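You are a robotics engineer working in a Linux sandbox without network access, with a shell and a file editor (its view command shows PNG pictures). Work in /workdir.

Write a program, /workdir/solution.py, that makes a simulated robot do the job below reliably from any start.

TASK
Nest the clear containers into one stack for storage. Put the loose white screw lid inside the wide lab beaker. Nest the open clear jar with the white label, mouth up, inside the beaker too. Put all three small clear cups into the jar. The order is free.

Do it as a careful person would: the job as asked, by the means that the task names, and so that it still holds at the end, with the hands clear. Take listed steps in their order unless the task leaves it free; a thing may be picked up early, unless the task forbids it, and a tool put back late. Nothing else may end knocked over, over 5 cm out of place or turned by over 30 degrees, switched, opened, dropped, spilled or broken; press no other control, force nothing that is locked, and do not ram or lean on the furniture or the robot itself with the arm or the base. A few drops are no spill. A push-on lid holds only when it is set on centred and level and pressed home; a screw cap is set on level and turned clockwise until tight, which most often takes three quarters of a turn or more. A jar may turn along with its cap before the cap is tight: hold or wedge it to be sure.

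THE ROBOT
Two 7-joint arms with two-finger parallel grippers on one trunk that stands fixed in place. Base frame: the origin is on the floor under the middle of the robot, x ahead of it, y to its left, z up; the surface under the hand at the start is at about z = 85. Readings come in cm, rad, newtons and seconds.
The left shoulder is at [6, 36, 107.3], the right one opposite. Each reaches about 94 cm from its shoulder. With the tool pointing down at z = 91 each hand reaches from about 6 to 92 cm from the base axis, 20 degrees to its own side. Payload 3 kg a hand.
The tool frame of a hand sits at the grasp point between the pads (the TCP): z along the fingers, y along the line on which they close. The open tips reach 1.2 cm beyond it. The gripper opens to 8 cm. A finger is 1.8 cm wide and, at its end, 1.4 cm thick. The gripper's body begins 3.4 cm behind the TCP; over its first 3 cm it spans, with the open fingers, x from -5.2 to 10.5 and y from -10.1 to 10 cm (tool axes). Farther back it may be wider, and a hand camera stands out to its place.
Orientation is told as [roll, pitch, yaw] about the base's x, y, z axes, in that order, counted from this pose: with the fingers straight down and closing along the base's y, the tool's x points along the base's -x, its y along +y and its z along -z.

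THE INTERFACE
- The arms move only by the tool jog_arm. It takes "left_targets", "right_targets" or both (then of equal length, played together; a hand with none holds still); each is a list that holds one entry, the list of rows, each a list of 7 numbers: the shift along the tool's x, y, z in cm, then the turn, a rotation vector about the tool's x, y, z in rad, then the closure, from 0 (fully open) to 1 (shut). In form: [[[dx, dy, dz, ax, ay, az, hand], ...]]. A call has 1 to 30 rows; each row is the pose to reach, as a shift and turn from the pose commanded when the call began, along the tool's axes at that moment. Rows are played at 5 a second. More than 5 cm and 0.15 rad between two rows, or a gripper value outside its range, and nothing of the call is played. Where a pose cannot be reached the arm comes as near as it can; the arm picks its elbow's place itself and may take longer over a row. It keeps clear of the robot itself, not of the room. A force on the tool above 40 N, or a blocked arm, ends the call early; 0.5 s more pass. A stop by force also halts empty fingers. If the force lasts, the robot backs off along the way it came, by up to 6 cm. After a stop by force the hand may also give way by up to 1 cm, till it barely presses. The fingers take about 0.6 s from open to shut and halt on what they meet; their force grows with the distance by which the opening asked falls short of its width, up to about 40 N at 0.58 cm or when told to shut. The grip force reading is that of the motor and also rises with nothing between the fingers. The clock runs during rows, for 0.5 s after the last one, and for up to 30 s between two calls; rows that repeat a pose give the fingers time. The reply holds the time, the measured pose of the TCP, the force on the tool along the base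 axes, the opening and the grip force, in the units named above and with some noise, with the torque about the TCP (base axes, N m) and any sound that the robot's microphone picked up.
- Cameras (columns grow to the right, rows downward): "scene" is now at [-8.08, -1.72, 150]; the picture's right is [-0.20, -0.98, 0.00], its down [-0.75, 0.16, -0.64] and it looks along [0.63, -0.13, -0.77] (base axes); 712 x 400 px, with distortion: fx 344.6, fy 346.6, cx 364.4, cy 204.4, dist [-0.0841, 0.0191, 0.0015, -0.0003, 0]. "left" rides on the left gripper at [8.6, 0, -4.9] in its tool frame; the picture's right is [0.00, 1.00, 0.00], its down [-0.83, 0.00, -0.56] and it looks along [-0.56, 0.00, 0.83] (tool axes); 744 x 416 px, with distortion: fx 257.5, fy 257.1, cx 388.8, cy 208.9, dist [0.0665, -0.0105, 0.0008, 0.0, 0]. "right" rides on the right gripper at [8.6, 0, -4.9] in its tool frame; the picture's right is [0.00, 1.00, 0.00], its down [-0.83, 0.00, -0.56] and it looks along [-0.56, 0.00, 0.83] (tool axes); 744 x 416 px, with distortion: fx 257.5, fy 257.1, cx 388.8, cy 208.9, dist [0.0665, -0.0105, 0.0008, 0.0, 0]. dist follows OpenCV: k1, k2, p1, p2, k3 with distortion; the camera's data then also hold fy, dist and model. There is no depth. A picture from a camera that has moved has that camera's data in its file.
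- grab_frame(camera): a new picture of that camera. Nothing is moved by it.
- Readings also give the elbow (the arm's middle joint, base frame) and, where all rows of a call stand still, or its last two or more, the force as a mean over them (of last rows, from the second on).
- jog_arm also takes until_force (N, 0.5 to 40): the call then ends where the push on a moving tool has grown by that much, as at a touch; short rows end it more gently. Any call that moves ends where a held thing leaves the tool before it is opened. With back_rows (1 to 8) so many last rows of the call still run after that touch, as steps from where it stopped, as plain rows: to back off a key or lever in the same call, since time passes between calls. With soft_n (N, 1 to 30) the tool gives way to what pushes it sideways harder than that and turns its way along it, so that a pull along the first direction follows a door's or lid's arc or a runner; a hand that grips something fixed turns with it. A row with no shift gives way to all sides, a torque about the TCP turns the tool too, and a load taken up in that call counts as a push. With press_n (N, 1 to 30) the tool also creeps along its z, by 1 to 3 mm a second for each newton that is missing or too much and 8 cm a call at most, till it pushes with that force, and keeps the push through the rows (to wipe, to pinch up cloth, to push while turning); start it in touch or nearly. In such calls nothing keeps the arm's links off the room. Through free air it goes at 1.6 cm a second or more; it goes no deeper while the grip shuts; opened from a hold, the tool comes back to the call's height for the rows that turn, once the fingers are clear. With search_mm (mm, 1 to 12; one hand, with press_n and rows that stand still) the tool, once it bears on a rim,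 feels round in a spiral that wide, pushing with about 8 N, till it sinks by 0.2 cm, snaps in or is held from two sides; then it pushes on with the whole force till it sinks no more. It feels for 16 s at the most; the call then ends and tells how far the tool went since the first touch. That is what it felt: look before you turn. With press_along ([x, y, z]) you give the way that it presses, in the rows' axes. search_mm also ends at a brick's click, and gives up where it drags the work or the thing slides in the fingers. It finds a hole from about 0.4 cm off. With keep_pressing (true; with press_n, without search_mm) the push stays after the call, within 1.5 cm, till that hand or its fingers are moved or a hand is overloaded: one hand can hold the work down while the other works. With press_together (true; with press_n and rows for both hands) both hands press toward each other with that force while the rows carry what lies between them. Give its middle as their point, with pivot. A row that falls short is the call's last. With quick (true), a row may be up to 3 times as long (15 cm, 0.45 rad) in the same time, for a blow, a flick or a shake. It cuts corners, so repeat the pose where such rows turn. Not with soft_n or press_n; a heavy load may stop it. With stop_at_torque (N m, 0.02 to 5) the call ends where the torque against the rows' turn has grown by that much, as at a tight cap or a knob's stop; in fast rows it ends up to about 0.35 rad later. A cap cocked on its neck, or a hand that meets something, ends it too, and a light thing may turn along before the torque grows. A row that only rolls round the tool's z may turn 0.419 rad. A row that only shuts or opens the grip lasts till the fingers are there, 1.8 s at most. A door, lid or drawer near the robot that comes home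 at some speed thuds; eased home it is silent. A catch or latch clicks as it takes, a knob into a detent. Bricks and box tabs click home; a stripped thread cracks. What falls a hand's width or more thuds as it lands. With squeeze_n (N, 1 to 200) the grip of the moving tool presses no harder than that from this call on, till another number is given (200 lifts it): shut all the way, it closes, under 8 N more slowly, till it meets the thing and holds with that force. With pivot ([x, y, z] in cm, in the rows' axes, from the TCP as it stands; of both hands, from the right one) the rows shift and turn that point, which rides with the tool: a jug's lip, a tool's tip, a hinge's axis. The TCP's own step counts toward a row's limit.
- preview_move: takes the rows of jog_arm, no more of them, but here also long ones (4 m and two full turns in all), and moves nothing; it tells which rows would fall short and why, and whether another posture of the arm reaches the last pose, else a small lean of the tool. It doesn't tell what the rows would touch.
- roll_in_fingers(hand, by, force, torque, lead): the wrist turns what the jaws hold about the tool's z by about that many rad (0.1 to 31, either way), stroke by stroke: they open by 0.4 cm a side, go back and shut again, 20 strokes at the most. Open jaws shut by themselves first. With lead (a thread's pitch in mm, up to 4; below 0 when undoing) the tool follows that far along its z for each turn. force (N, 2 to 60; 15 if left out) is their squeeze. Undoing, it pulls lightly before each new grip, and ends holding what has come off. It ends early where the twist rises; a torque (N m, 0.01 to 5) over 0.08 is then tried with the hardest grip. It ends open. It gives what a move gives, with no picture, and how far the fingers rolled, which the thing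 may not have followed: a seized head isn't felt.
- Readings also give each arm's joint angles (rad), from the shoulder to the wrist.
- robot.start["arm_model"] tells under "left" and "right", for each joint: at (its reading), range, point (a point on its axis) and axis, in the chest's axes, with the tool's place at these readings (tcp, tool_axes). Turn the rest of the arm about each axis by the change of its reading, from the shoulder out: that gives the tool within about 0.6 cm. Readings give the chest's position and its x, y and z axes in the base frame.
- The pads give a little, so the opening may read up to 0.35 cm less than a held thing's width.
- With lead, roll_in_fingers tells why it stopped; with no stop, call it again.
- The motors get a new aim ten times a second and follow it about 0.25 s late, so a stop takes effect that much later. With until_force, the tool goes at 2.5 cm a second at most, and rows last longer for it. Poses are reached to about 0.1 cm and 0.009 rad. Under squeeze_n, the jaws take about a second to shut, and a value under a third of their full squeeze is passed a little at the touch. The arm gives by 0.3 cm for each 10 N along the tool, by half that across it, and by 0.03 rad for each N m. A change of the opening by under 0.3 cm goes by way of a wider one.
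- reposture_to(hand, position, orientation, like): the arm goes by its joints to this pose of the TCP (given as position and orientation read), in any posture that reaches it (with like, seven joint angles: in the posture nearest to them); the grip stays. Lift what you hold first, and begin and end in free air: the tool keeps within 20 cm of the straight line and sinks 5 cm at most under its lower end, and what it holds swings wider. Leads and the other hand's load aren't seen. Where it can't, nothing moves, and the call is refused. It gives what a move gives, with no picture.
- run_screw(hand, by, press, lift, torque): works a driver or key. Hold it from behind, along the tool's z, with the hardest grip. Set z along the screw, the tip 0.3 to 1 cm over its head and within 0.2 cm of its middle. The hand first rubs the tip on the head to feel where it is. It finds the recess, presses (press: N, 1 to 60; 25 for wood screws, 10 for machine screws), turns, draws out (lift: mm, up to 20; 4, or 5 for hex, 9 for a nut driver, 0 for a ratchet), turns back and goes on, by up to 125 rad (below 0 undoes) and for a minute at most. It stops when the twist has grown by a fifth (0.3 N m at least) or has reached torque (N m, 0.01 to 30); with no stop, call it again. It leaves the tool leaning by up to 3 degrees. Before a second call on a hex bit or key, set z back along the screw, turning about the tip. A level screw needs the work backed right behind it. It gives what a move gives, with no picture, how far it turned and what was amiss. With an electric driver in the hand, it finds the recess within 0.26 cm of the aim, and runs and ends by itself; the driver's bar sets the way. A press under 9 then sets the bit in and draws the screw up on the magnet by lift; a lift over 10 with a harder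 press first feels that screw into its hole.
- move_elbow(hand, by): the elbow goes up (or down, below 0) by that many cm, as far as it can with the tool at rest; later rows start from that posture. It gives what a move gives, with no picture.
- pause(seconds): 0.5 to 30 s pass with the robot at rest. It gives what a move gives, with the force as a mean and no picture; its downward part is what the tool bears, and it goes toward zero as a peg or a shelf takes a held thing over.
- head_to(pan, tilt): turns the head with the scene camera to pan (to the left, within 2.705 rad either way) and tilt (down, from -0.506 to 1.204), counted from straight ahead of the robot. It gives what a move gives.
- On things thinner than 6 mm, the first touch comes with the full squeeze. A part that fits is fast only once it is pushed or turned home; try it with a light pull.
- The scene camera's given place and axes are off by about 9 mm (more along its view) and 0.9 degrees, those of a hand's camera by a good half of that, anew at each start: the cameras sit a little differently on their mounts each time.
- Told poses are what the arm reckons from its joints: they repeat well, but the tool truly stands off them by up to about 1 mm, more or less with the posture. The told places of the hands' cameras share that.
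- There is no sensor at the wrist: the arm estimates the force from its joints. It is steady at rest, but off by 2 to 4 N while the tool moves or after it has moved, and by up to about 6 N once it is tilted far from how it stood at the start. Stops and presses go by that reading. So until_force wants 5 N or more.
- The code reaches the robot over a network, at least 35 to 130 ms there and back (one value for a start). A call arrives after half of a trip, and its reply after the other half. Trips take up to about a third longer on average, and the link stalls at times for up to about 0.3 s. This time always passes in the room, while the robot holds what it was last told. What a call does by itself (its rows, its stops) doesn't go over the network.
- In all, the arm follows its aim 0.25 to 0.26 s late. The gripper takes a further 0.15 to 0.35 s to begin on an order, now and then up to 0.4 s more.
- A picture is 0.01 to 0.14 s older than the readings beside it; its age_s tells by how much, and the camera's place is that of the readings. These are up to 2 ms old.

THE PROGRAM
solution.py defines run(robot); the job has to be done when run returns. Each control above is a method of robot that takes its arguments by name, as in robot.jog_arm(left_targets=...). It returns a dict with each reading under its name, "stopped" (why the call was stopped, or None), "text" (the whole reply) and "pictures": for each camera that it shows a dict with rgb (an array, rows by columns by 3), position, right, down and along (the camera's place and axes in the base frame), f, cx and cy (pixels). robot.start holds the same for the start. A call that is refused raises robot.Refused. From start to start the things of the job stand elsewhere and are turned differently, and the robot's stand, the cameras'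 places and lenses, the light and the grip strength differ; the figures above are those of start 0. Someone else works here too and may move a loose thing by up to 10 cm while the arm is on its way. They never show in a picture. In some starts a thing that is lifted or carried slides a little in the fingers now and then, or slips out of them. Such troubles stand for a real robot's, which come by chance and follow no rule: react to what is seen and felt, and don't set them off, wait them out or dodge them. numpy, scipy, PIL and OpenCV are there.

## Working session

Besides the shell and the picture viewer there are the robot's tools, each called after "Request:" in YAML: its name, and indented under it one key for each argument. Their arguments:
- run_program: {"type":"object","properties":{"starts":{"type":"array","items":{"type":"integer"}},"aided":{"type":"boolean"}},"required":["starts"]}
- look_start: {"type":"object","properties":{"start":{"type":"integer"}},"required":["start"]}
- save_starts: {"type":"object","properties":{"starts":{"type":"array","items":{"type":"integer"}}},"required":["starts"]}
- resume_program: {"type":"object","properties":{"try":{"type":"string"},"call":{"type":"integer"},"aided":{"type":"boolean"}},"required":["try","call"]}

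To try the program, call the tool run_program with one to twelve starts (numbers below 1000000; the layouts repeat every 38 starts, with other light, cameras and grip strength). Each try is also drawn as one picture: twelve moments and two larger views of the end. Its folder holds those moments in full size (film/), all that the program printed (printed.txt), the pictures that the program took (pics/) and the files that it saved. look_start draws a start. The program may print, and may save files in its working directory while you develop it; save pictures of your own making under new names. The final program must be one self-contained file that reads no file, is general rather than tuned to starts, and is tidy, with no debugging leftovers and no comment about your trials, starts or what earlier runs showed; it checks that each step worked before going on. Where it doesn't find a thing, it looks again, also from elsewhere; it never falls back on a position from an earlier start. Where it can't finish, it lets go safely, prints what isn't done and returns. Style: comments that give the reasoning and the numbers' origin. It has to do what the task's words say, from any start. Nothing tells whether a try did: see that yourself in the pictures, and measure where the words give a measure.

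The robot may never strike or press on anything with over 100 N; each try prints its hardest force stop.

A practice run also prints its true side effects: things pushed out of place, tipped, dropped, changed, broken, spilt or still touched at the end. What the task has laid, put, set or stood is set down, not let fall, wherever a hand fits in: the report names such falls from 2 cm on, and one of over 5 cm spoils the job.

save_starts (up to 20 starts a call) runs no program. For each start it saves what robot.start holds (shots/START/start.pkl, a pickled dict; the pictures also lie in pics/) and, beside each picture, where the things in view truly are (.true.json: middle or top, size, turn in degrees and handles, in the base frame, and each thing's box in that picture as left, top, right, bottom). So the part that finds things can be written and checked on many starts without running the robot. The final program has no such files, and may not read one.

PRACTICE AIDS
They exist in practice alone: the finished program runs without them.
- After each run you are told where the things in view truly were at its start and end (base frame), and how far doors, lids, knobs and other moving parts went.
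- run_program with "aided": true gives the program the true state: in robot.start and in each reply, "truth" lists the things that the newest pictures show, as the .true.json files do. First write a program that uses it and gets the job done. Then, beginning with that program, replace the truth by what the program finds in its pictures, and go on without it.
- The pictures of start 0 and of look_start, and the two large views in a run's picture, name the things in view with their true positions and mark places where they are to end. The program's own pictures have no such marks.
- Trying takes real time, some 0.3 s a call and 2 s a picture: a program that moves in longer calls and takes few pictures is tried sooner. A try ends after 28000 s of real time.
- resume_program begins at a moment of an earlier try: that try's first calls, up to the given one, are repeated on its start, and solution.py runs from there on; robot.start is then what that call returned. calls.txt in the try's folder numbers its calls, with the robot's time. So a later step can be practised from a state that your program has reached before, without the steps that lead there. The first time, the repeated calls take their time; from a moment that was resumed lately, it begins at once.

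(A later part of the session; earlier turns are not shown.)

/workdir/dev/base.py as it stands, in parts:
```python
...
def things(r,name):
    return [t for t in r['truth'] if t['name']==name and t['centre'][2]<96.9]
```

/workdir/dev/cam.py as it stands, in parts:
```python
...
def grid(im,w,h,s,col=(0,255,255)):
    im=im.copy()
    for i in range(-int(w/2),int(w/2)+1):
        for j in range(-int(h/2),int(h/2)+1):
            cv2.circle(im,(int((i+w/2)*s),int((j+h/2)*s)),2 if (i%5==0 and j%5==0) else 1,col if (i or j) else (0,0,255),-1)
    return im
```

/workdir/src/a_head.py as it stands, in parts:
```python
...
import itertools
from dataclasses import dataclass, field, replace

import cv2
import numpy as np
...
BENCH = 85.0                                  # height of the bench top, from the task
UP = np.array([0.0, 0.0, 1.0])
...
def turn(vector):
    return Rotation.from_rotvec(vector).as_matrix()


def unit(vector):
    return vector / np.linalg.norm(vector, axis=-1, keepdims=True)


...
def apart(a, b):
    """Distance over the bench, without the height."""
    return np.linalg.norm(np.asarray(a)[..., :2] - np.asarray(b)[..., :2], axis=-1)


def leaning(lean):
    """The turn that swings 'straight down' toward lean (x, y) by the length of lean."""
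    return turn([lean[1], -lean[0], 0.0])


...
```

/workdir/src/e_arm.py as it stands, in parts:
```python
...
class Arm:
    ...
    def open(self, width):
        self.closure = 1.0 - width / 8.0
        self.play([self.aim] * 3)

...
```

View /workdir/v/m.png

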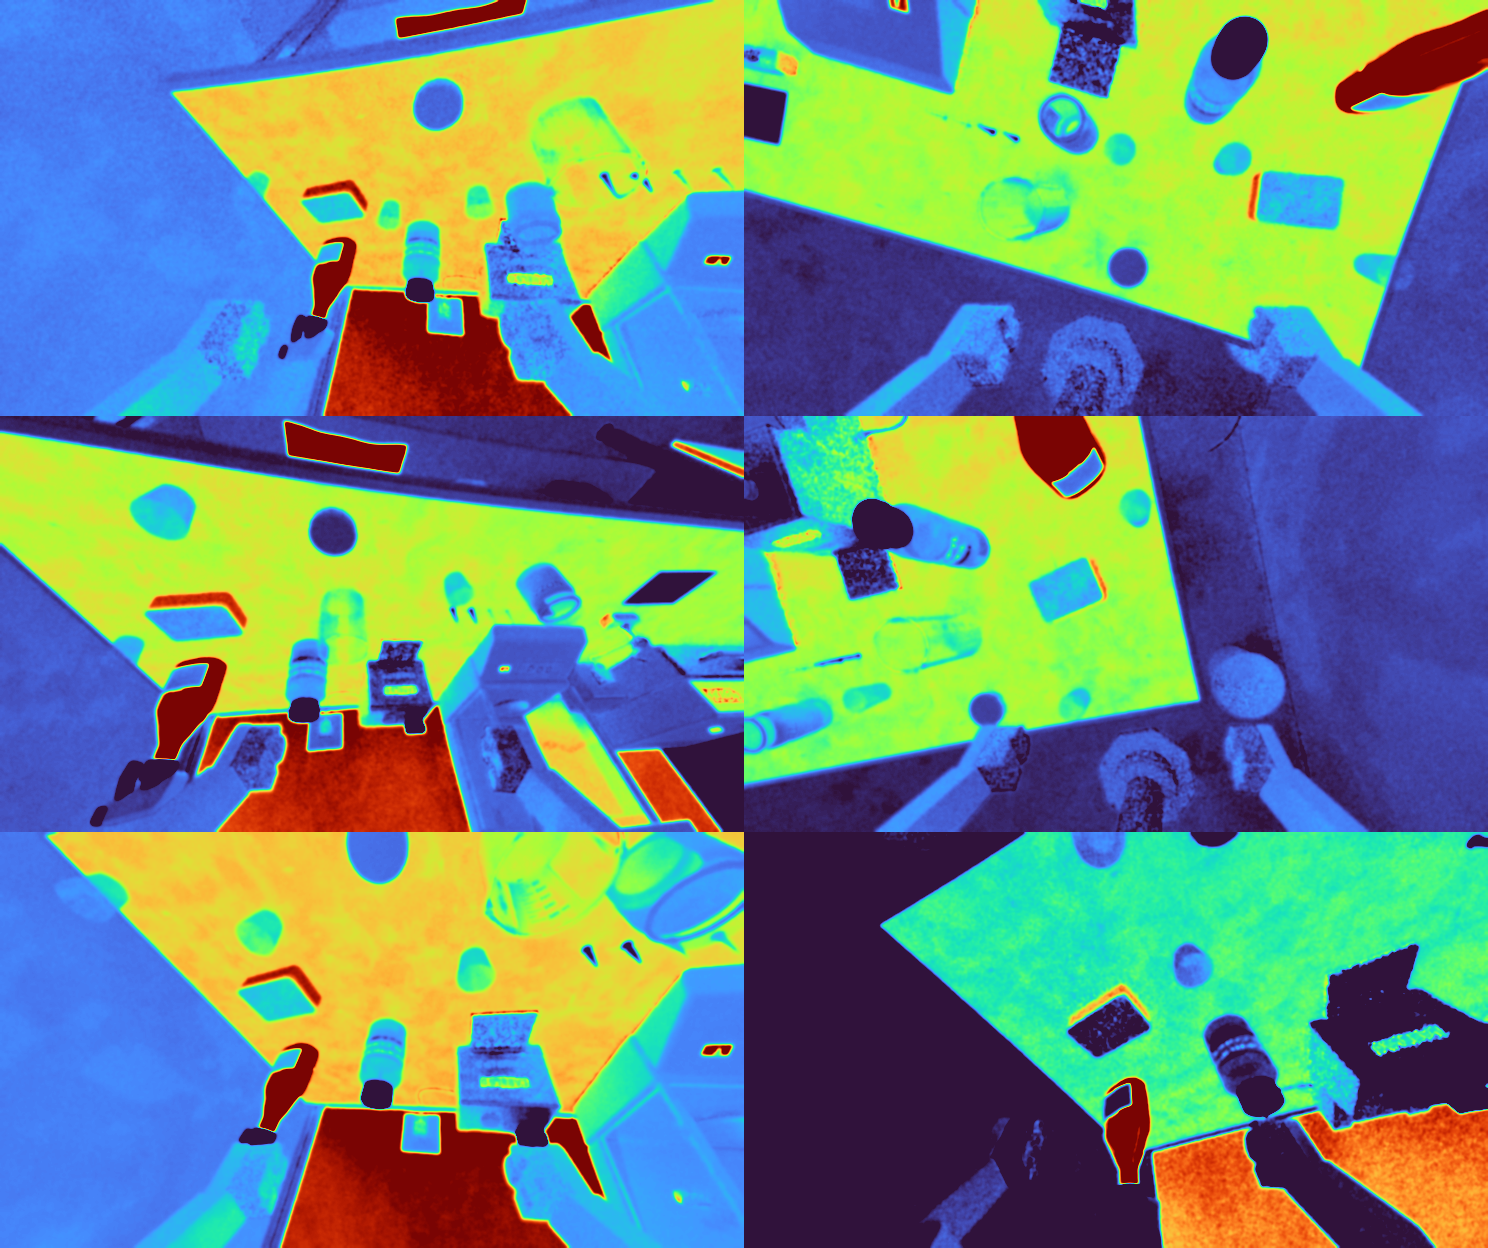

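```bash
cd /workdir; cat > src/b_view.py <<'E'
# ---------------------------------------------------------------- pictures

@dataclass
class Camera:
    """What is learned about one hand camera: how it really sits, and how it sees the mat."""
    error: np.ndarray = field(default_factory=lambda: np.zeros(6))  # shift and turn, in its own axes
    mat: np.ndarray = None                                          # the mat's blueness and greenness


class View:
    """One picture of a hand camera, with its geometry."""

    def __init__(self, picture, camera, tcp, tool, opening):
        self.camera = camera
        self.lens = [float(picture[key]) for key in ("f", "fy", "cx", "cy")]
        self.distortion = [float(value) for value in picture["dist"]]
        axes = Rotation.from_matrix(np.array([picture[key] for key in ("right", "down", "along")]).T)
        self.told = np.array(picture["position"], float), axes.as_matrix()
        self.place()

        # In logarithms, light and shade change the brightness but not the two colour measures.
        light = np.log(cv2.GaussianBlur(picture["rgb"].astype(np.float32), (0, 0), 0.7) + 2.0)
        # The hand's own fingers, drawn a little fat, are blanked out.
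        fingers = np.zeros(light.shape[:2], np.uint8)
        for side in (-1, 1):
            corners = [(x * half, side * (opening / 2 + y), z)
                       for z, half, back in ((1.5, 1.2, 1.8), (-3.4, 1.5, 3.2))
                       for x in (-1, 1) for y in (-0.3, back)]
            outline = np.stack(self.pixels(tcp + np.array(corners) @ tool.T, 3.0), -1)
            cv2.fillConvexPoly(fingers, cv2.convexHull(outline.astype(np.int32)), 1)
        light[fingers > 0] = np.nan
        red, green, blue = light.transpose(2, 0, 1)
        self.brightness = (red + green + blue) / 3
        self.blueness = cv2.GaussianBlur(blue - red, (0, 0), 0.7)
        self.greenness = cv2.GaussianBlur(green - (blue + red) / 2, (0, 0), 0.7)

    def place(self):
        position, axes = self.told
        self.position = position + axes @ self.camera.error[:3]
        self.axes = axes @ turn(self.camera.error[3:])

    def pixels(self, points, widest=1.8):
        """Columns and rows of points. Those behind the camera or far outside land off the picture."""
        local = (points - self.position).astype(np.float32) @ self.axes.astype(np.float32)
        depth = np.maximum(local[..., 2], 1e-3)
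        x, y = (np.clip(local[..., i] / depth, -widest, widest) for i in (0, 1))
        k1, k2, p1, p2, k3 = self.distortion
        square = x * x + y * y
        held = np.minimum(square, 3.5)  # the polynomial holds only out to the picture's corners
        radial = 1 + held * (k1 + held * (k2 + held * k3))
        fx, fy, cx, cy = self.lens
        return (fx * (x * radial + 2 * p1 * x * y + p2 * (square + 2 * x * x)) + cx,
                fy * (y * radial + 2 * p2 * x * y + p1 * (square + 2 * y * y)) + cy)

    def read(self, image, points):
        """An image's values at a table of points; NaN outside the picture and behind the fingers."""
        return cv2.remap(image, *self.pixels(points), cv2.INTER_LINEAR,
                         borderMode=cv2.BORDER_CONSTANT, borderValue=np.nan)

    @cached_property
    def paleness(self):
        """0 on the blue mat, about 0.4 through a clear cup and 1 on white or grey things."""
        return (np.float32(self.camera.mat[0]) - self.blueness) / np.float32(0.36)

    @cached_property
    def bare(self):
        """1 where the mat is seen, 0 elsewhere. Black plastic can match its hue, but is far darker."""
        hue = (np.abs(self.paleness) < 0.22) & (np.abs(self.greenness - self.camera.mat[1]) < 0.06)
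        level = np.median(self.brightness[hue]) if hue.any() else 0.0
        mask = (hue & (np.abs(self.brightness - level) < 0.6)).astype(np.uint8)
        return cv2.morphologyEx(cv2.medianBlur(mask, 3), cv2.MORPH_OPEN, np.ones((3, 3))).astype(np.float32)


def learn_mat(camera, views):
    """The mat is what most of the bench in front of the robot shows."""
    bench = grid((68, 84), (-25, 30), 0.5, BENCH)
    camera.mat = np.array([np.nanmedian([view.read(getattr(view, name), bench) for view in views])
                           for name in ("blueness", "greenness")])


E
python3 - <<'E'
s=open('/workdir/src/a_head.py').read()
s=s.replace("from dataclasses import dataclass, field, replace\n","from dataclasses import dataclass, field, replace\nfrom functools import cached_property\n")
s=s.replace('''def leaning(lean):''','''def grid(xs, ys, step, z):
    """A table of points over the given ranges; the first index runs along x."""
    x, y = np.meshgrid(*(np.arange(low, high + step / 2, step) for low, high in (xs, ys)), indexing="ij")
    return np.stack([x, y, np.full_like(x, z)], -1)


def leaning(lean):''')
open('/workdir/src/a_head.py','w').write(s)
E
cat > dev/off.py <<'E'
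import pickle,glob,sys,time,os,warnings
warnings.simplefilter('ignore')
os.chdir('/workdir')
for f in sorted(glob.glob('src/[a-f]_*.py')): exec(compile(open(f).read(),f,'exec'))
def load(d):
    V=pickle.load(open(d+'/views.pkl','rb')); cams={'left':Camera(),'right':Camera()}
    views=[View(p,cams[h],*pose) for h,p,t,pose in V]; T={}
    for v,x in zip(views,V): v.rgb=x[1]['rgb']; v.truth=x[2]
    for h,p,t,pose in V:
        for k in t: T[(k['name'],tuple(k['centre']))]=k
    for c in cams.values(): learn_mat(c,[v for v in views if v.camera is c][:6])
    N={'lid':'lid','lab beaker':'beaker','nozzle tip jar':'jar','purge cup':'cup'}; TT={}
    for k in T.values():
        if k['name'] in N and k['centre'][2]<95: TT.setdefault(N[k['name']],[]).append(np.array(k['centre']))
    return cams,views,TT
E
cat > dev/t5.py <<'E'
exec(open('/workdir/dev/off.py').read())
out=[]
for d in ('runs/048_start15','runs/048_start2'):
    cams,views,T=load(d); print(T)
    for name,z in (('jar',93.8),('beaker',94.5),('lid',86.5)):
        c=T[name][0]; G=grid((c[0]-5,c[0]+5),(c[1]-5,c[1]+5),10/123,z); row=[]
        for v in views:
            row.append(np.nan_to_num(np.clip((v.read(v.brightness,G)-3)*100,0,255)).astype(np.uint8))
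        out.append(np.hstack(row))
cv2.imwrite('v/m.png',np.vstack(out))
E
python3 dev/t5.py
```

```text
{'lid': [array([71. , -3. , 85.7])], 'beaker': [array([75.6, 10.7, 89.7])], 'jar': [array([87. ,  9. , 89.4])], 'cup': [array([86. ,  2.2, 87. ]), array([ 80.6, -32.7,  87. ]), array([ 88.6, -11.8,  87. ])]}
{'lid': [array([61. , -8. , 85.7])], 'beaker': [array([62.7,  3.9, 89.7])], 'jar': [array([66.7, 14.3, 89.4])], 'cup': [array([73.6,  0.9, 87. ]), array([ 66.3, -22.5,  87. ]), array([ 60.9, -38.8,  87. ])]}
```

View /workdir/v/m.png

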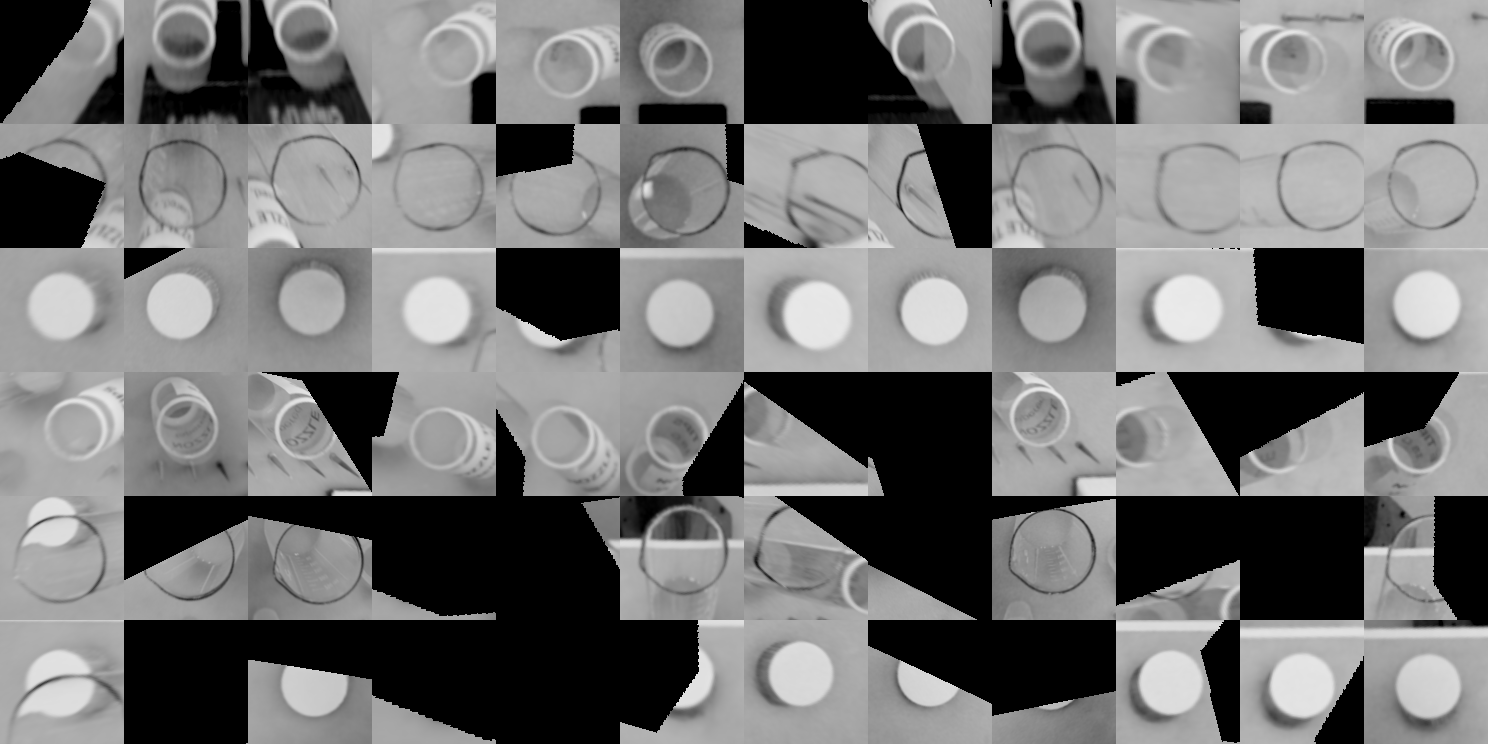

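```bash
cd /workdir; cat > src/c_things.py <<'E'
# ---------------------------------------------------------------- finding the things

@dataclass(frozen=True)
class Shape:
    """A round thing; sizes as the cameras and the grip measure them."""
    name: str
    height: float
    foot_radius: float
    top_radius: float
    mark: float      # radius of what shows best at its top: the lid's edge, the rim of jar and beaker
    convincing: float  # the least score that counts as seen; bare bench and look-alikes stay below


LID = Shape("lid", 1.5, 2.6, 2.6, 2.62, 0.45)
BEAKER = Shape("beaker", 9.5, 3.55, 3.55, 3.47, 0.2)
JAR = Shape("jar", 8.8, 2.8, 2.8, 2.2, 0.2)
CUP = Shape("cup", 4.0, 1.45, 1.95, 1.95, 0.3)


@dataclass(eq=False)
class Thing:
    shape: Shape
    centre: np.ndarray
    axis: np.ndarray = field(default_factory=UP.copy)  # from its foot to its mouth
    score: float = 0.0

    @property
    def top(self):
        return self.centre + self.axis * self.shape.height / 2

    @property
    def upright(self):
        return self.axis[2] > 0.9


def spokes(axis, count=32):
    """Unit vectors all round an axis."""
    first = unit(np.cross(axis, [1.0, 0.0, 0.0] if abs(axis[0]) < 0.7 else UP))
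    angles = np.arange(count)[:, None] * 2 * np.pi / count
    return np.cos(angles) * first + np.sin(angles) * np.cross(axis, first)


def outline(shape, centres, axis, eye, grow):
    """Points round the silhouette of a cone, grown by some cm, for each of many centres."""
    way = eye - centres
    up = way @ axis
    near = way - up[:, None] * axis
    distance = np.linalg.norm(near, axis=1) + 1e-6
    near = near / distance[:, None]
    middle, slope = (shape.top_radius + shape.foot_radius) / 2, (shape.top_radius - shape.foot_radius) / shape.height
    graze = np.arccos(np.clip((middle + slope * up) / distance, -0.99, 0.99))[:, None]
    # Each end shows the arc that faces away from the eye if the eye is beyond that end, else the near one.
    arc, side = np.linspace(-0.9, 0.9, 11), np.linspace(-0.7, 0.7, 3)
    angles = [np.where(end * up[:, None] > shape.height / 2, np.pi + arc * (np.pi - graze), arc * graze)
              for end in (-1, 1)] + [graze + 0 * side, -graze + 0 * side]
    levels = np.concatenate([-np.ones(11), np.ones(11), side, side]) * shape.height / 2
    angles = np.concatenate(angles, axis=1)[..., None]
    out = np.cos(angles) * near[:, None] + np.sin(angles) * np.cross(axis, near)[:, None]
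    points = centres[:, None] + levels[:, None] * axis + (middle + slope * levels)[:, None] * out
    # Step off the outline square to the line of sight, so that the step shows at its full size.
    sight = unit(points - eye)
    along = np.where(np.arange(len(levels))[:, None] < 22, np.cross(axis, out), axis + slope * out)
    normal = unit(np.cross(sight, along) + 1e-9)
    normal *= np.sign(((points - centres[:, None]) * normal).sum(axis=2, keepdims=True))
    return [points + normal * step for step in grow]


def evidence(view, shape, centres, axis, gap):
    """For each centre, how well each of some 30 probes bears the thing out: up to 1, NaN where unseen.

    gap is how far to each side of an edge the probes reach.
    """
    if shape is CUP:
        # A cup has no edge of its own, it only makes the mat behind it paler.
        inside, outside = (view.read(view.paleness, points)
                           for points in outline(shape, centres, axis, view.position, (-gap, gap)))
        step = np.tanh((inside - outside) / 0.25) * (np.abs(outside) < 0.45)
        return step * np.clip((0.95 - inside) / 0.2, 0, 1) - 0.5 * (np.abs(inside) < 0.08)
    tops, rays = centres[:, None] + axis * shape.height / 2, spokes(axis)
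    if shape is LID:
        inside, outside = (view.read(view.brightness, tops + rays * (shape.mark + step)) for step in (-gap, gap))
        white = view.read(view.paleness, tops + rays * shape.mark * 0.6) > 0.7
        return np.tanh((inside - outside) / 0.5) * white
    # The jar's rim is a white line, the beaker's a dark one.
    inner, line, outer = (view.read(view.brightness, tops + rays * (shape.mark + step))
                          for step in (-gap - 0.17, 0.0, gap + 0.17))
    sign = 1 if shape is JAR else -1
    return np.tanh(np.maximum(np.minimum(sign * (line - inner), sign * (line - outer)), -0.05) / 0.2)


def scores(views, shape, centres, axis=UP, gap=0.25):
    """The mean evidence over all views; the few probes added keep a sliver of outline from scoring high."""
    flat = centres.reshape(-1, 3)
    total, count = np.zeros(len(flat)), np.full(len(flat), 6.0 * np.sqrt(len(views)))
    for view in views:
        for first in range(0, len(flat), 2000):
            part = slice(first, first + 2000)
            table = evidence(view, shape, flat[part], axis, gap)
            total[part] += np.nansum(table, axis=1)
            count[part] += np.isfinite(table).sum(axis=1)
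    return (total / count).reshape(centres.shape[:-1])


def refine(views, thing, ways=np.eye(3)[:2], step=0.15):
    """Climb to the best centre along the given ways, with ever finer steps."""
    moves = np.array(list(itertools.product(range(-2, 3), repeat=len(ways)))) @ np.array(ways)
    centre = thing.centre
    while step > 0.01:
        tries = centre + moves * step
        centre = tries[scores(views, thing.shape, tries, thing.axis, max(step, 0.12)).argmax()]
        step /= 2
    return replace(thing, centre=centre, score=float(scores(views, thing.shape, centre[None], thing.axis)[0]))


def search(views, shape, xs, ys, most=1, z=None, axis=UP):
    """The best few places for a thing within the ranges, best first; by default standing on the bench."""
    step = 0.4 if shape is CUP else 0.3
    places = grid(xs, ys, step, BENCH + shape.height / 2 if z is None else z)
    table = scores(views, shape, places, axis)
    found = []
    for _ in range(most):
        best = places[np.unravel_index(table.argmax(), table.shape)]
        table[apart(places, best) < 1.8 * shape.top_radius] = -1
        found.append(refine(views, Thing(shape, best, axis)))
    return sorted(found, key=lambda thing: -thing.score)


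def around(point, reach):
    return (point[0] - reach, point[0] + reach), (point[1] - reach, point[1] + reach)


def calibrate(camera, views, things):
    """Find how the camera sits on its mount: every view has to put each thing in the same place.

    Its told place is off by up to 1.5 cm, while a cup has to be set over the jar's neck to 0.1 cm.
    Returns the typical miss that is left.
    """
    sightings = []
    for view in views:
        for index, thing in enumerate(things):
            seen = search([view], thing.shape, *around(thing.centre, 3.0))[0]
            whole = np.isfinite(evidence(view, seen.shape, seen.centre[None], UP, 0.25)).mean() > 0.9
            if whole and seen.score > 1.3 * thing.shape.convincing:
                sightings.append((view, index, view.axes.T @ unit(seen.top - view.position)))
    if len(sightings) < 5:
        return np.inf

    def misses(unknowns):
        camera.error = unknowns[:6]
        tops = [np.append(xy, thing.top[2]) for xy, thing in zip(unknowns[6:].reshape(-1, 2), things)]
        for view in views:
            view.place()
        # The last terms lean weakly toward the told mount, in case the views leave something open.
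        return np.concatenate([np.cross(tops[index] - view.position, view.axes @ ray)
                               for view, index, ray in sightings] + [unknowns[:3] * 0.01, unknowns[3:6] * 0.5])

    unknowns = np.concatenate([camera.error] + [thing.centre[:2] for thing in things])
    for scale in (1.0, 0.2, 0.05):  # a false sighting loses its say as the scale shrinks
        unknowns = optimize.least_squares(misses, unknowns, loss="cauchy", f_scale=scale, x_scale="jac").x
    left = misses(unknowns)[:-6].reshape(-1, 3)
    return float(np.median(np.linalg.norm(left, axis=1)))


E
cat > dev/t6.py <<'E'
exec(open('/workdir/dev/off.py').read())
for d in sorted(glob.glob('runs/048*')):
    cams,views,T=load(d)
    for h,c in cams.items():
        vs=[v for v in views if v.camera is c]; t=time.time()
        m=calibrate(c,vs,[Thing(s,T[s.name][0]*[1,1,0]+[.5,.3,85+s.height/2]) for s in(LID,JAR,BEAKER)])
        print(d[-7:],h,'%.3f'%m,np.round(c.error[:3],2),np.round(np.degrees(c.error[3:]),2),'%.1fs'%(time.time()-t))
    for s in(LID,JAR,BEAKER,CUP):
        t=time.time(); F=search(views,s,(54,98),(-42,40),5 if s is CUP else 2); o=[]
        for f in F:
            e=min((f.centre-c for c in T[s.name]),key=np.linalg.norm)
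            o.append(('%.2f ok %+.2f%+.2f'%(f.score,*e[:2])) if np.linalg.norm(e)<1 else '%.2f (%d,%d)'%(f.score,*f.centre[:2]))
        print('  ',s.name,' | '.join(o),'%.1fs'%(time.time()-t))
E
python3 dev/t6.py
```

```text
start15 left 0.035 [0.27 0.15 0.77] [-0.36 -0.44  0.23] 0.2s
start15 right 0.089 [0.03 0.58 0.74] [ 1.22  0.   -0.31] 0.2s
   lid 0.75 ok +0.06+0.06 | 0.23 (89,29) 1.8s
   jar 0.08 (85,8) | 0.01 (56,-39) 1.8s
   beaker 0.57 ok +0.13+0.12 | 0.02 (57,36) 2.1s
   cup 0.81 ok +0.14-0.03 | 0.73 ok +0.13+0.03 | 0.59 ok +0.05+0.01 | 0.32 (94,-6) | 0.27 (85,9) 3.3s
_start2 left 0.018 [-3.17  6.28 -1.59] [11.51  5.93  2.59] 0.2s
_start2 right 0.000 [0.05 0.33 0.19] [-0.27  0.07  0.39] 0.2s
   lid 0.50 ok -0.08+0.09 | 0.14 (92,6) 1.7s
   jar 0.04 (56,5) | 0.04 ok -0.21+0.91 1.7s
   beaker 0.25 ok -0.15+0.17 | 0.06 (54,22) 1.7s
   cup 0.39 ok -0.01+0.01 | 0.34 ok -0.00+0.05 | 0.17 (84,-11) | 0.16 (62,-8) | 0.15 (66,12) 2.2s
start25 left 0.000 [-0.04 -0.28  1.63] [-0.19 -0.57 -0.06] 0.1s
start25 right 0.018 [-1.15  0.31 -1.11] [-0.28  0.69 -0.52] 0.1s
   lid 0.37 ok +0.12-0.00 | 0.20 (92,11) 1.9s
   jar 0.11 (66,12) | 0.03 (87,10) 2.3s
   beaker 0.34 ok +0.26-0.01 | 0.01 (63,31) 2.3s
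   cup 0.70 ok -0.01-0.00 | 0.53 ok +0.13-0.02 | 0.45 ok -0.43-0.02 | 0.34 (84,-6) | 0.23 (77,-23) 2.8s
_start6 left 0.029 [ 0.13  0.21 -0.33] [-0.14  0.11  0.06] 0.2s
_start6 right 0.044 [ 0.36 -0.75 -0.72] [-0.42 -0.6   0.03] 0.2s
   lid 0.76 ok -0.09+0.08 | 0.21 (88,34) 2.3s
   jar 0.03 (74,31) | 0.02 (66,38) 2.0s
   beaker 0.59 ok +0.09+0.14 | 0.04 (56,36) 2.3s
   cup 0.82 ok -0.04+0.04 | 0.81 ok -0.06+0.13 | 0.64 ok -0.02+0.04 | 0.32 (76,31) | 0.31 (94,-2) 2.8s
```

```bash
cd /workdir; cat > dev/t7.py <<'E'
exec(open('/workdir/dev/off.py').read())
for d in ('runs/048_start15','runs/048_start6'):
    cams,views,T=load(d)
    for h,c in cams.items():
        calibrate(c,[v for v in views if v.camera is c],[Thing(s,T[s.name][0]*[1,1,0]+[.5,.3,85+s.height/2]) for s in(LID,BEAKER)])
    for s in (JAR,BEAKER,LID):
        m0=s.mark; o=[]
        for m in m0+np.array([-.2,-.1,-.05,0,.05,.1,.15,.2,.3]):
            object.__setattr__(s,'mark',m)
            t=refine(views,Thing(s,T[s.name][0]),np.eye(3)); o.append('%.2f:%.2f z%.2f'%(m,scores(views,s,t.centre[None],UP,.12)[0],t.top[2]))
        object.__setattr__(s,'mark',m0); print(s.name,' '.join(o))
E
python3 dev/t7.py
```

```text
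jar 2.00:-0.02 z93.24 2.10:-0.04 z93.61 2.15:-0.03 z93.37 2.20:-0.02 z93.65 2.25:-0.00 z93.69 2.30:0.03 z93.56 2.35:0.06 z93.44 2.40:0.06 z93.35 2.50:0.02 z93.24
beaker 3.27:0.23 z94.81 3.37:0.41 z94.47 3.42:0.54 z94.53 3.47:0.56 z94.54 3.52:0.45 z94.56 3.57:0.31 z94.58 3.62:0.25 z94.56 3.67:0.20 z94.56 3.77:0.17 z94.56
lid 2.42:0.32 z86.51 2.52:0.50 z86.58 2.57:0.57 z86.54 2.62:0.60 z86.53 2.67:0.60 z86.51 2.72:0.56 z86.47 2.77:0.47 z86.45 2.82:0.37 z86.41 2.92:0.26 z86.49
jar 2.00:-0.04 z94.29 2.10:-0.01 z94.36 2.15:0.01 z93.26 2.20:-0.01 z93.41 2.25:0.01 z93.48 2.30:0.03 z93.35 2.35:0.05 z93.29 2.40:0.07 z93.24 2.50:0.03 z93.24
beaker 3.27:0.19 z94.38 3.37:0.39 z94.34 3.42:0.48 z94.41 3.47:0.49 z94.43 3.52:0.43 z94.45 3.57:0.28 z94.43 3.62:0.16 z94.45 3.67:0.14 z94.39 3.77:0.13 z94.41
lid 2.42:0.33 z86.45 2.52:0.50 z86.53 2.57:0.57 z86.49 2.62:0.61 z86.47 2.67:0.60 z86.45 2.72:0.56 z86.43 2.77:0.48 z86.41 2.82:0.39 z86.36 2.92:0.28 z86.43
```

```bash
cd /workdir; cat > dev/t8.py <<'E'
exec(open('/workdir/dev/off.py').read())
out=[]
for d,idx in (('runs/048_start15',(1,4,5,11)),('runs/048_start2',(0,1,2,5)),('runs/048_start25',(0,1,3,4))):
    cams,views,T=load(d); row=[]
    for i in idx:
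        v=views[i]; u,w=v.pixels(T['jar'][0]+[0,0,3]); r=int(5.5*257/np.linalg.norm(v.position-T['jar'][0]-[0,0,4])*1.15)
        row.append(cv2.resize(cv2.getRectSubPix(v.rgb,(2*r,2*r),(float(u),float(w))),(372,372),interpolation=cv2.INTER_CUBIC))
    out.append(np.hstack(row))
cv2.imwrite('v/m.png',np.clip(np.vstack(out)[...,::-1]*1.25,0,255))
E
python3 dev/t8.py
```

```text
[ WARN:0@0.939] global loadsave.cpp:1063 imwrite_ Unsupported depth image for selected encoder is fallbacked to CV_8U.
```

View /workdir/v/m.png

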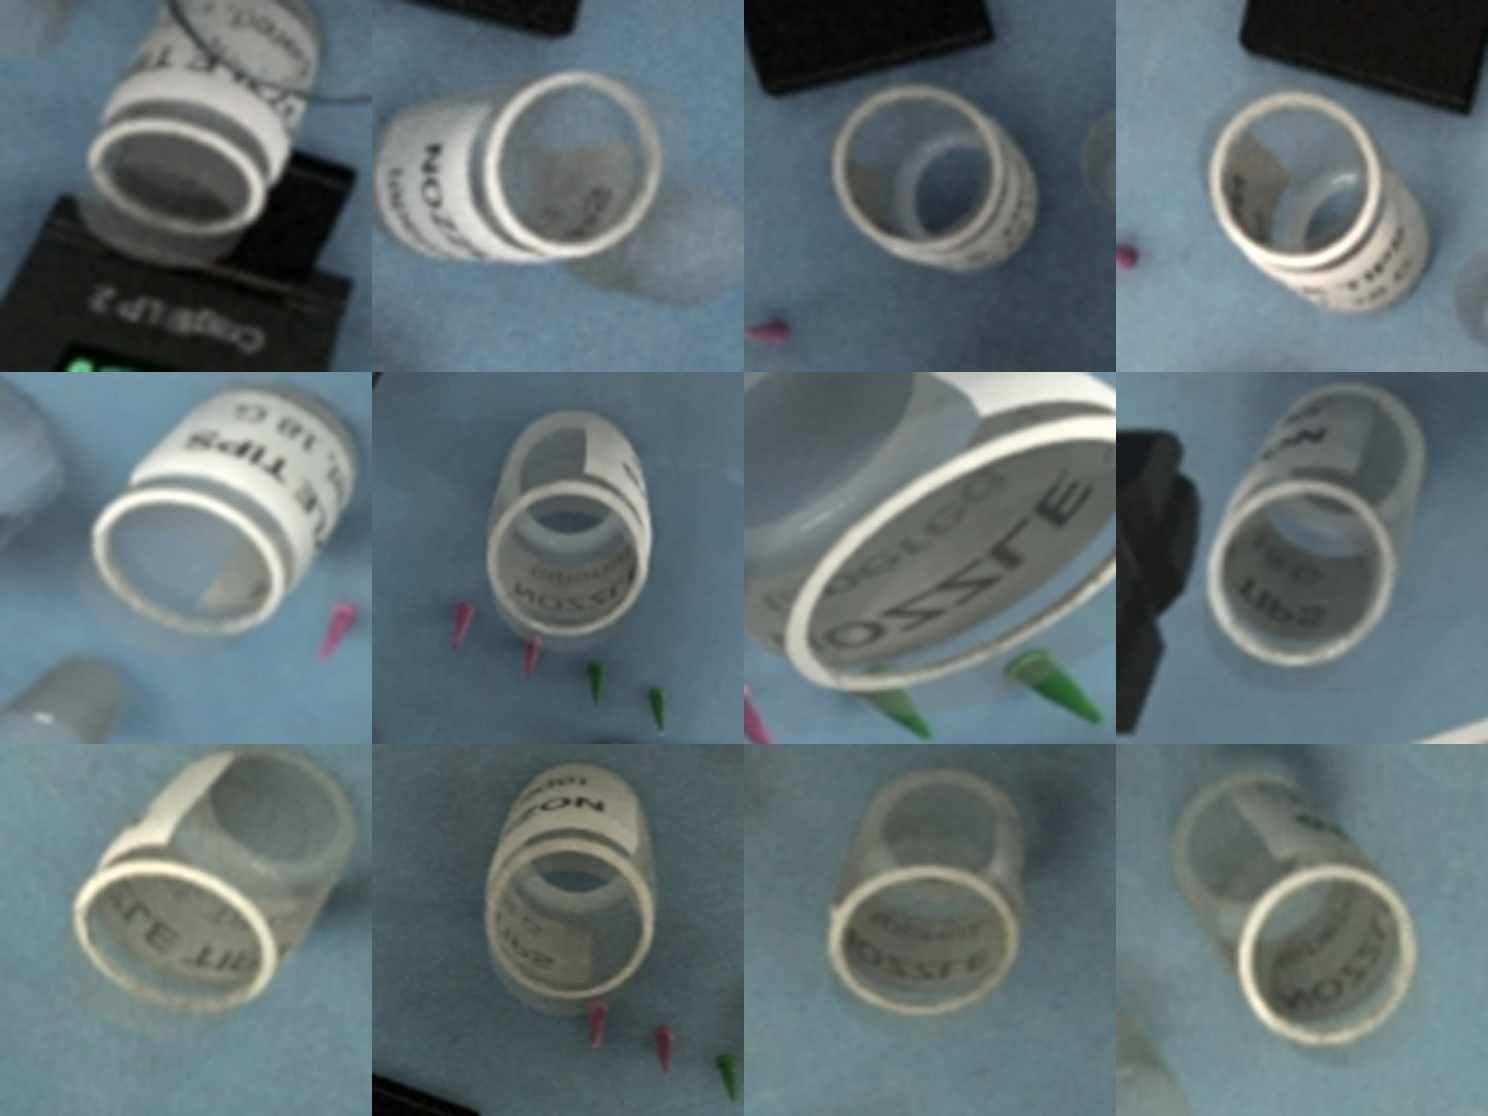

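```bash
cd /workdir; cat > dev/t7.py <<'E'
exec(open('/workdir/dev/off.py').read())
for d in ('runs/048_start15','runs/048_start6'):
    cams,views,T=load(d)
    for h,c in cams.items():
        calibrate(c,[v for v in views if v.camera is c],[Thing(s,T[s.name][0]*[1,1,0]+[.5,.3,85+s.height/2]) for s in(LID,BEAKER)])
    for s in (JAR,):
        m0=s.mark; o=[]
        for m in np.arange(2.2,2.65,.05):
            object.__setattr__(s,'mark',m)
            t=refine(views,Thing(s,T[s.name][0]-[0,0,1.2]),np.eye(3),.3); o.append('%.2f:%.2f z%.2f'%(m,scores(views,s,t.centre[None],UP,.12)[0],t.top[2]))
        object.__setattr__(s,'mark',m0); print(s.name,' '.join(o))
E
python3 dev/t7.py
```

```text
jar 2.20:0.15 z92.45 2.25:0.18 z92.43 2.30:0.23 z92.47 2.35:0.35 z92.39 2.40:0.58 z92.43 2.45:0.65 z92.45 2.50:0.59 z92.45 2.55:0.42 z92.53 2.60:0.24 z92.54
jar 2.20:0.15 z92.47 2.25:0.17 z92.45 2.30:0.21 z92.39 2.35:0.28 z92.41 2.40:0.46 z92.41 2.45:0.58 z92.41 2.50:0.58 z92.41 2.55:0.47 z92.41 2.60:0.24 z92.41
```

```bash
cd /workdir; python3 - <<'E'
s=open('src/c_things.py').read()
a=s.index('    mark: float '); b=s.index('@dataclass(eq=False)')
s=s[:a]+'''    mark_radius: float   # the circle that shows best: the lid's edge, the beaker's rim, the jar's white collar
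    mark_height: float
    convincing: float    # the least score that counts as seen; bare bench and look-alikes stay below it


LID = Shape("lid", 1.5, 2.6, 2.6, 2.64, 1.5, 0.4)
BEAKER = Shape("beaker", 9.5, 3.55, 3.55, 3.45, 9.5, 0.2)
JAR = Shape("jar", 8.8, 2.8, 2.8, 2.46, 7.43, 0.25)
CUP = Shape("cup", 4.0, 1.45, 1.95, 1.95, 4.0, 0.35)


'''+s[b:]
s=s.replace('''    @property
    def upright(self):''','''    @property
    def mark(self):
        return self.centre + self.axis * (self.shape.mark_height - self.shape.height / 2)

    @property
    def upright(self):''')
s=s.replace("tops, rays = centres[:, None] + axis * shape.height / 2, spokes(axis)","marks, rays = centres[:, None] + axis * (shape.mark_height - shape.height / 2), spokes(axis) * shape.mark_radius\n    gap /= shape.mark_radius")
s=s.replace("tops + rays * (shape.mark + step)) for step in (-gap, gap))","marks + rays * size) for size in (1 - gap, 1 + gap))")
s=s.replace("tops + rays * shape.mark * 0.6","marks + rays * 0.6")
s=s.replace('''tops + rays * (shape.mark + step))
                          for step in (-gap - 0.17, 0.0, gap + 0.17))''','''marks + rays * size) for size in (0.94 - gap, 1, 1.06 + gap))''')
s=s.replace("The jar's rim is a white line, the beaker's a dark one.","The jar's collar is a white line, the beaker's rim a dark one.")
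s=s.replace("unit(seen.top - view.position)","unit(seen.mark - view.position)").replace("tops = [np.append(xy, thing.top[2])","marks = [np.append(xy, thing.mark[2])").replace("np.cross(tops[index]","np.cross(marks[index]")
open('src/c_things.py','w').write(s)
E
cat > src/d_bench.py <<'E'
# ---------------------------------------------------------------- what is in the way

class Bench:
    """How high things stand on the bench, apart from the things of the job.

    Wherever a camera sees the mat, all along that ray is air. What no ray has passed counts as solid.
    """
    XS, YS, STEP, CEILING = (40, 112), (-62, 62), 0.5, 122.0
    BORDER = 1.0  # the white strip between the mat and the bench's edge

    def __init__(self, views, things):
        self.cells = grid(self.XS, self.YS, self.STEP, BENCH)
        levels = BENCH + np.concatenate([np.arange(0, 16), np.arange(16, 36, 2)])
        lowest = []
        for view in views:
            air = np.array([view.read(view.bare, self.cells + (z - BENCH) * UP) > 0.99 for z in levels])
            lowest.append(np.where(air.any(axis=0), levels[air.argmax(axis=0)], self.CEILING))
        self.heights = np.sort(lowest, axis=0)[1]  # two views have to agree: glass can mirror the mat
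        mat = self.heights == BENCH
        x, y = self.cells[..., 0], self.cells[..., 1]
        self.front = np.median(x[mat.argmax(axis=0), 0][mat.any(axis=0)]) - self.STEP / 2 - self.BORDER
        self.right = np.percentile(y[0, mat.argmax(axis=1)][mat.any(axis=1)], 25) - self.STEP / 2 - self.BORDER
        self.heights[(x < self.front + self.BORDER + 1) | (y < self.right + self.BORDER + 1)] = BENCH
        for thing in things:
            self.heights[thing.distance(self.cells, flat=True) < 1.2] = BENCH


E
python3 - <<'E'
s=open('/workdir/src/c_things.py').read()
s=s.replace('''        return self.axis[2] > 0.9
''','''        return self.axis[2] > 0.9

    def distance(self, points, flat=False):
        """From points to the cylinder round the thing; flat takes them at the height of its centre."""
        way = (points - self.centre) * [1, 1, not flat]
        along = way @ self.axis
        across = np.linalg.norm(way - along[..., None] * self.axis, axis=-1)
        return np.hypot(np.maximum(np.abs(along) - self.shape.height / 2, 0),
                        np.maximum(across - self.shape.top_radius, 0))
''')
open('/workdir/src/c_things.py','w').write(s)
E
cat > dev/t6.py <<'E'
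exec(open('/workdir/dev/off.py').read())
ims=[]
for d in sorted(glob.glob('runs/048*')):
    cams,views,T=load(d)
    for h,c in cams.items():
        vs=[v for v in views if v.camera is c]; t=time.time()
        m=calibrate(c,vs,[Thing(s,T[s.name][0]*[1,1,0]+[.5,.3,85+s.height/2]) for s in(LID,JAR,BEAKER)])
        print(d[-7:],h,'%.3f'%m,np.round(c.error[:3],2),np.round(np.degrees(c.error[3:]),2),'%.1fs'%(time.time()-t))
    A=[]
    for s in(LID,JAR,BEAKER,CUP):
        t=time.time(); F=search(views,s,(54,98),(-42,40),5 if s is CUP else 2); o=[]; A+=F[:3 if s is CUP else 1]
        for f in F:
            e=min((f.centre-c for c in T[s.name]),key=np.linalg.norm)
            o.append(('%.2f ok %+.2f%+.2f'%(f.score,*e[:2])) if np.linalg.norm(e)<1 else '%.2f (%d,%d)'%(f.score,*f.centre[:2]))
        print('  ',s.name,' | '.join(o))
    t=time.time(); B=Bench(views,A); print(B.front,B.right,time.time()-t)
    im=cv2.applyColorMap(np.clip((B.heights-85)*255/25,0,255).astype(np.uint8),cv2.COLORMAP_TURBO); im=cv2.resize(im,None,fx=3,fy=3,interpolation=0)
    for a in A: cv2.circle(im,(int((a.centre[1]+62.25)*6),int((a.centre[0]-39.75)*6)),int(a.shape.top_radius*6),(255,255,255))
    ims.append(im[::-1,::-1])
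cv2.imwrite('v/m.png',np.vstack([np.hstack(ims[:2]),np.hstack(ims[2:])]))
E
python3 dev/t6.py
```

```text
start15 left 0.027 [0.26 0.3  0.77] [-0.15 -0.42  0.22] 0.2s
start15 right 0.029 [0.02 0.22 0.79] [ 0.69  0.08 -0.36] 0.2s
   lid 0.75 ok +0.06+0.07 | 0.23 (89,29)
   jar 0.75 ok +0.02+0.06 | 0.02 (96,-37)
   beaker 0.64 ok +0.13+0.14 | 0.04 (57,35)
   cup 0.81 ok +0.12-0.03 | 0.73 ok +0.13+0.07 | 0.61 ok +0.05-0.01 | 0.32 (94,-6) | 0.28 (85,9)
65.25 -36.75 0.5204694271087646
_start2 left 0.008 [-0.25 -0.17  0.21] [ 0.2   0.05 -0.3 ] 0.2s
_start2 right 0.011 [0.05 0.37 0.14] [-0.2   0.06  0.39] 0.2s
   lid 0.70 ok -0.08+0.11 | 0.20 (92,6)
   jar 0.72 ok -0.04+0.04 | 0.04 (87,6)
   beaker 0.54 ok -0.09+0.21 | 0.01 (56,23)
   cup 0.83 ok +0.02-0.03 | 0.81 ok -0.00+0.05 | 0.52 ok -0.01-0.15 | 0.33 (84,-11) | 0.22 (67,13)
55.25 -41.75 0.4583427906036377
start25 left 0.022 [-0.26 -0.09  1.31] [ 0.1  -0.19  0.22] 0.2s
start25 right 0.011 [-0.43  0.37 -0.36] [-0.03 -0.23 -0.25] 0.1s
   lid 0.67 ok +0.03+0.02 | 0.19 (92,11)
   jar 0.70 ok +0.01-0.02 | 0.04 (87,8)
   beaker 0.66 ok +0.18-0.06 | 0.06 (96,36)
   cup 0.82 ok +0.04-0.02 | 0.68 ok +0.02+0.04 | 0.64 ok +0.01+0.02 | 0.37 (84,-6) | 0.26 (78,28)
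55.25 -36.75 0.42989444732666016
_start6 left 0.021 [ 0.16  0.18 -0.32] [-0.18  0.09  0.06] 0.2s
_start6 right 0.018 [ 0.35 -0.62 -0.73] [-0.24 -0.61  0.02] 0.2s
   lid 0.76 ok -0.07+0.06 | 0.20 (88,34)
   jar 0.66 ok -0.11+0.02 | 0.04 (95,-1)
   beaker 0.60 ok +0.07+0.14 | 0.02 (56,36)
   cup 0.82 ok -0.04+0.02 | 0.82 ok -0.06+0.13 | 0.64 ok -0.02+0.02 | 0.32 (76,31) | 0.32 (94,-3)
65.25 -31.75 0.45960569381713867
```

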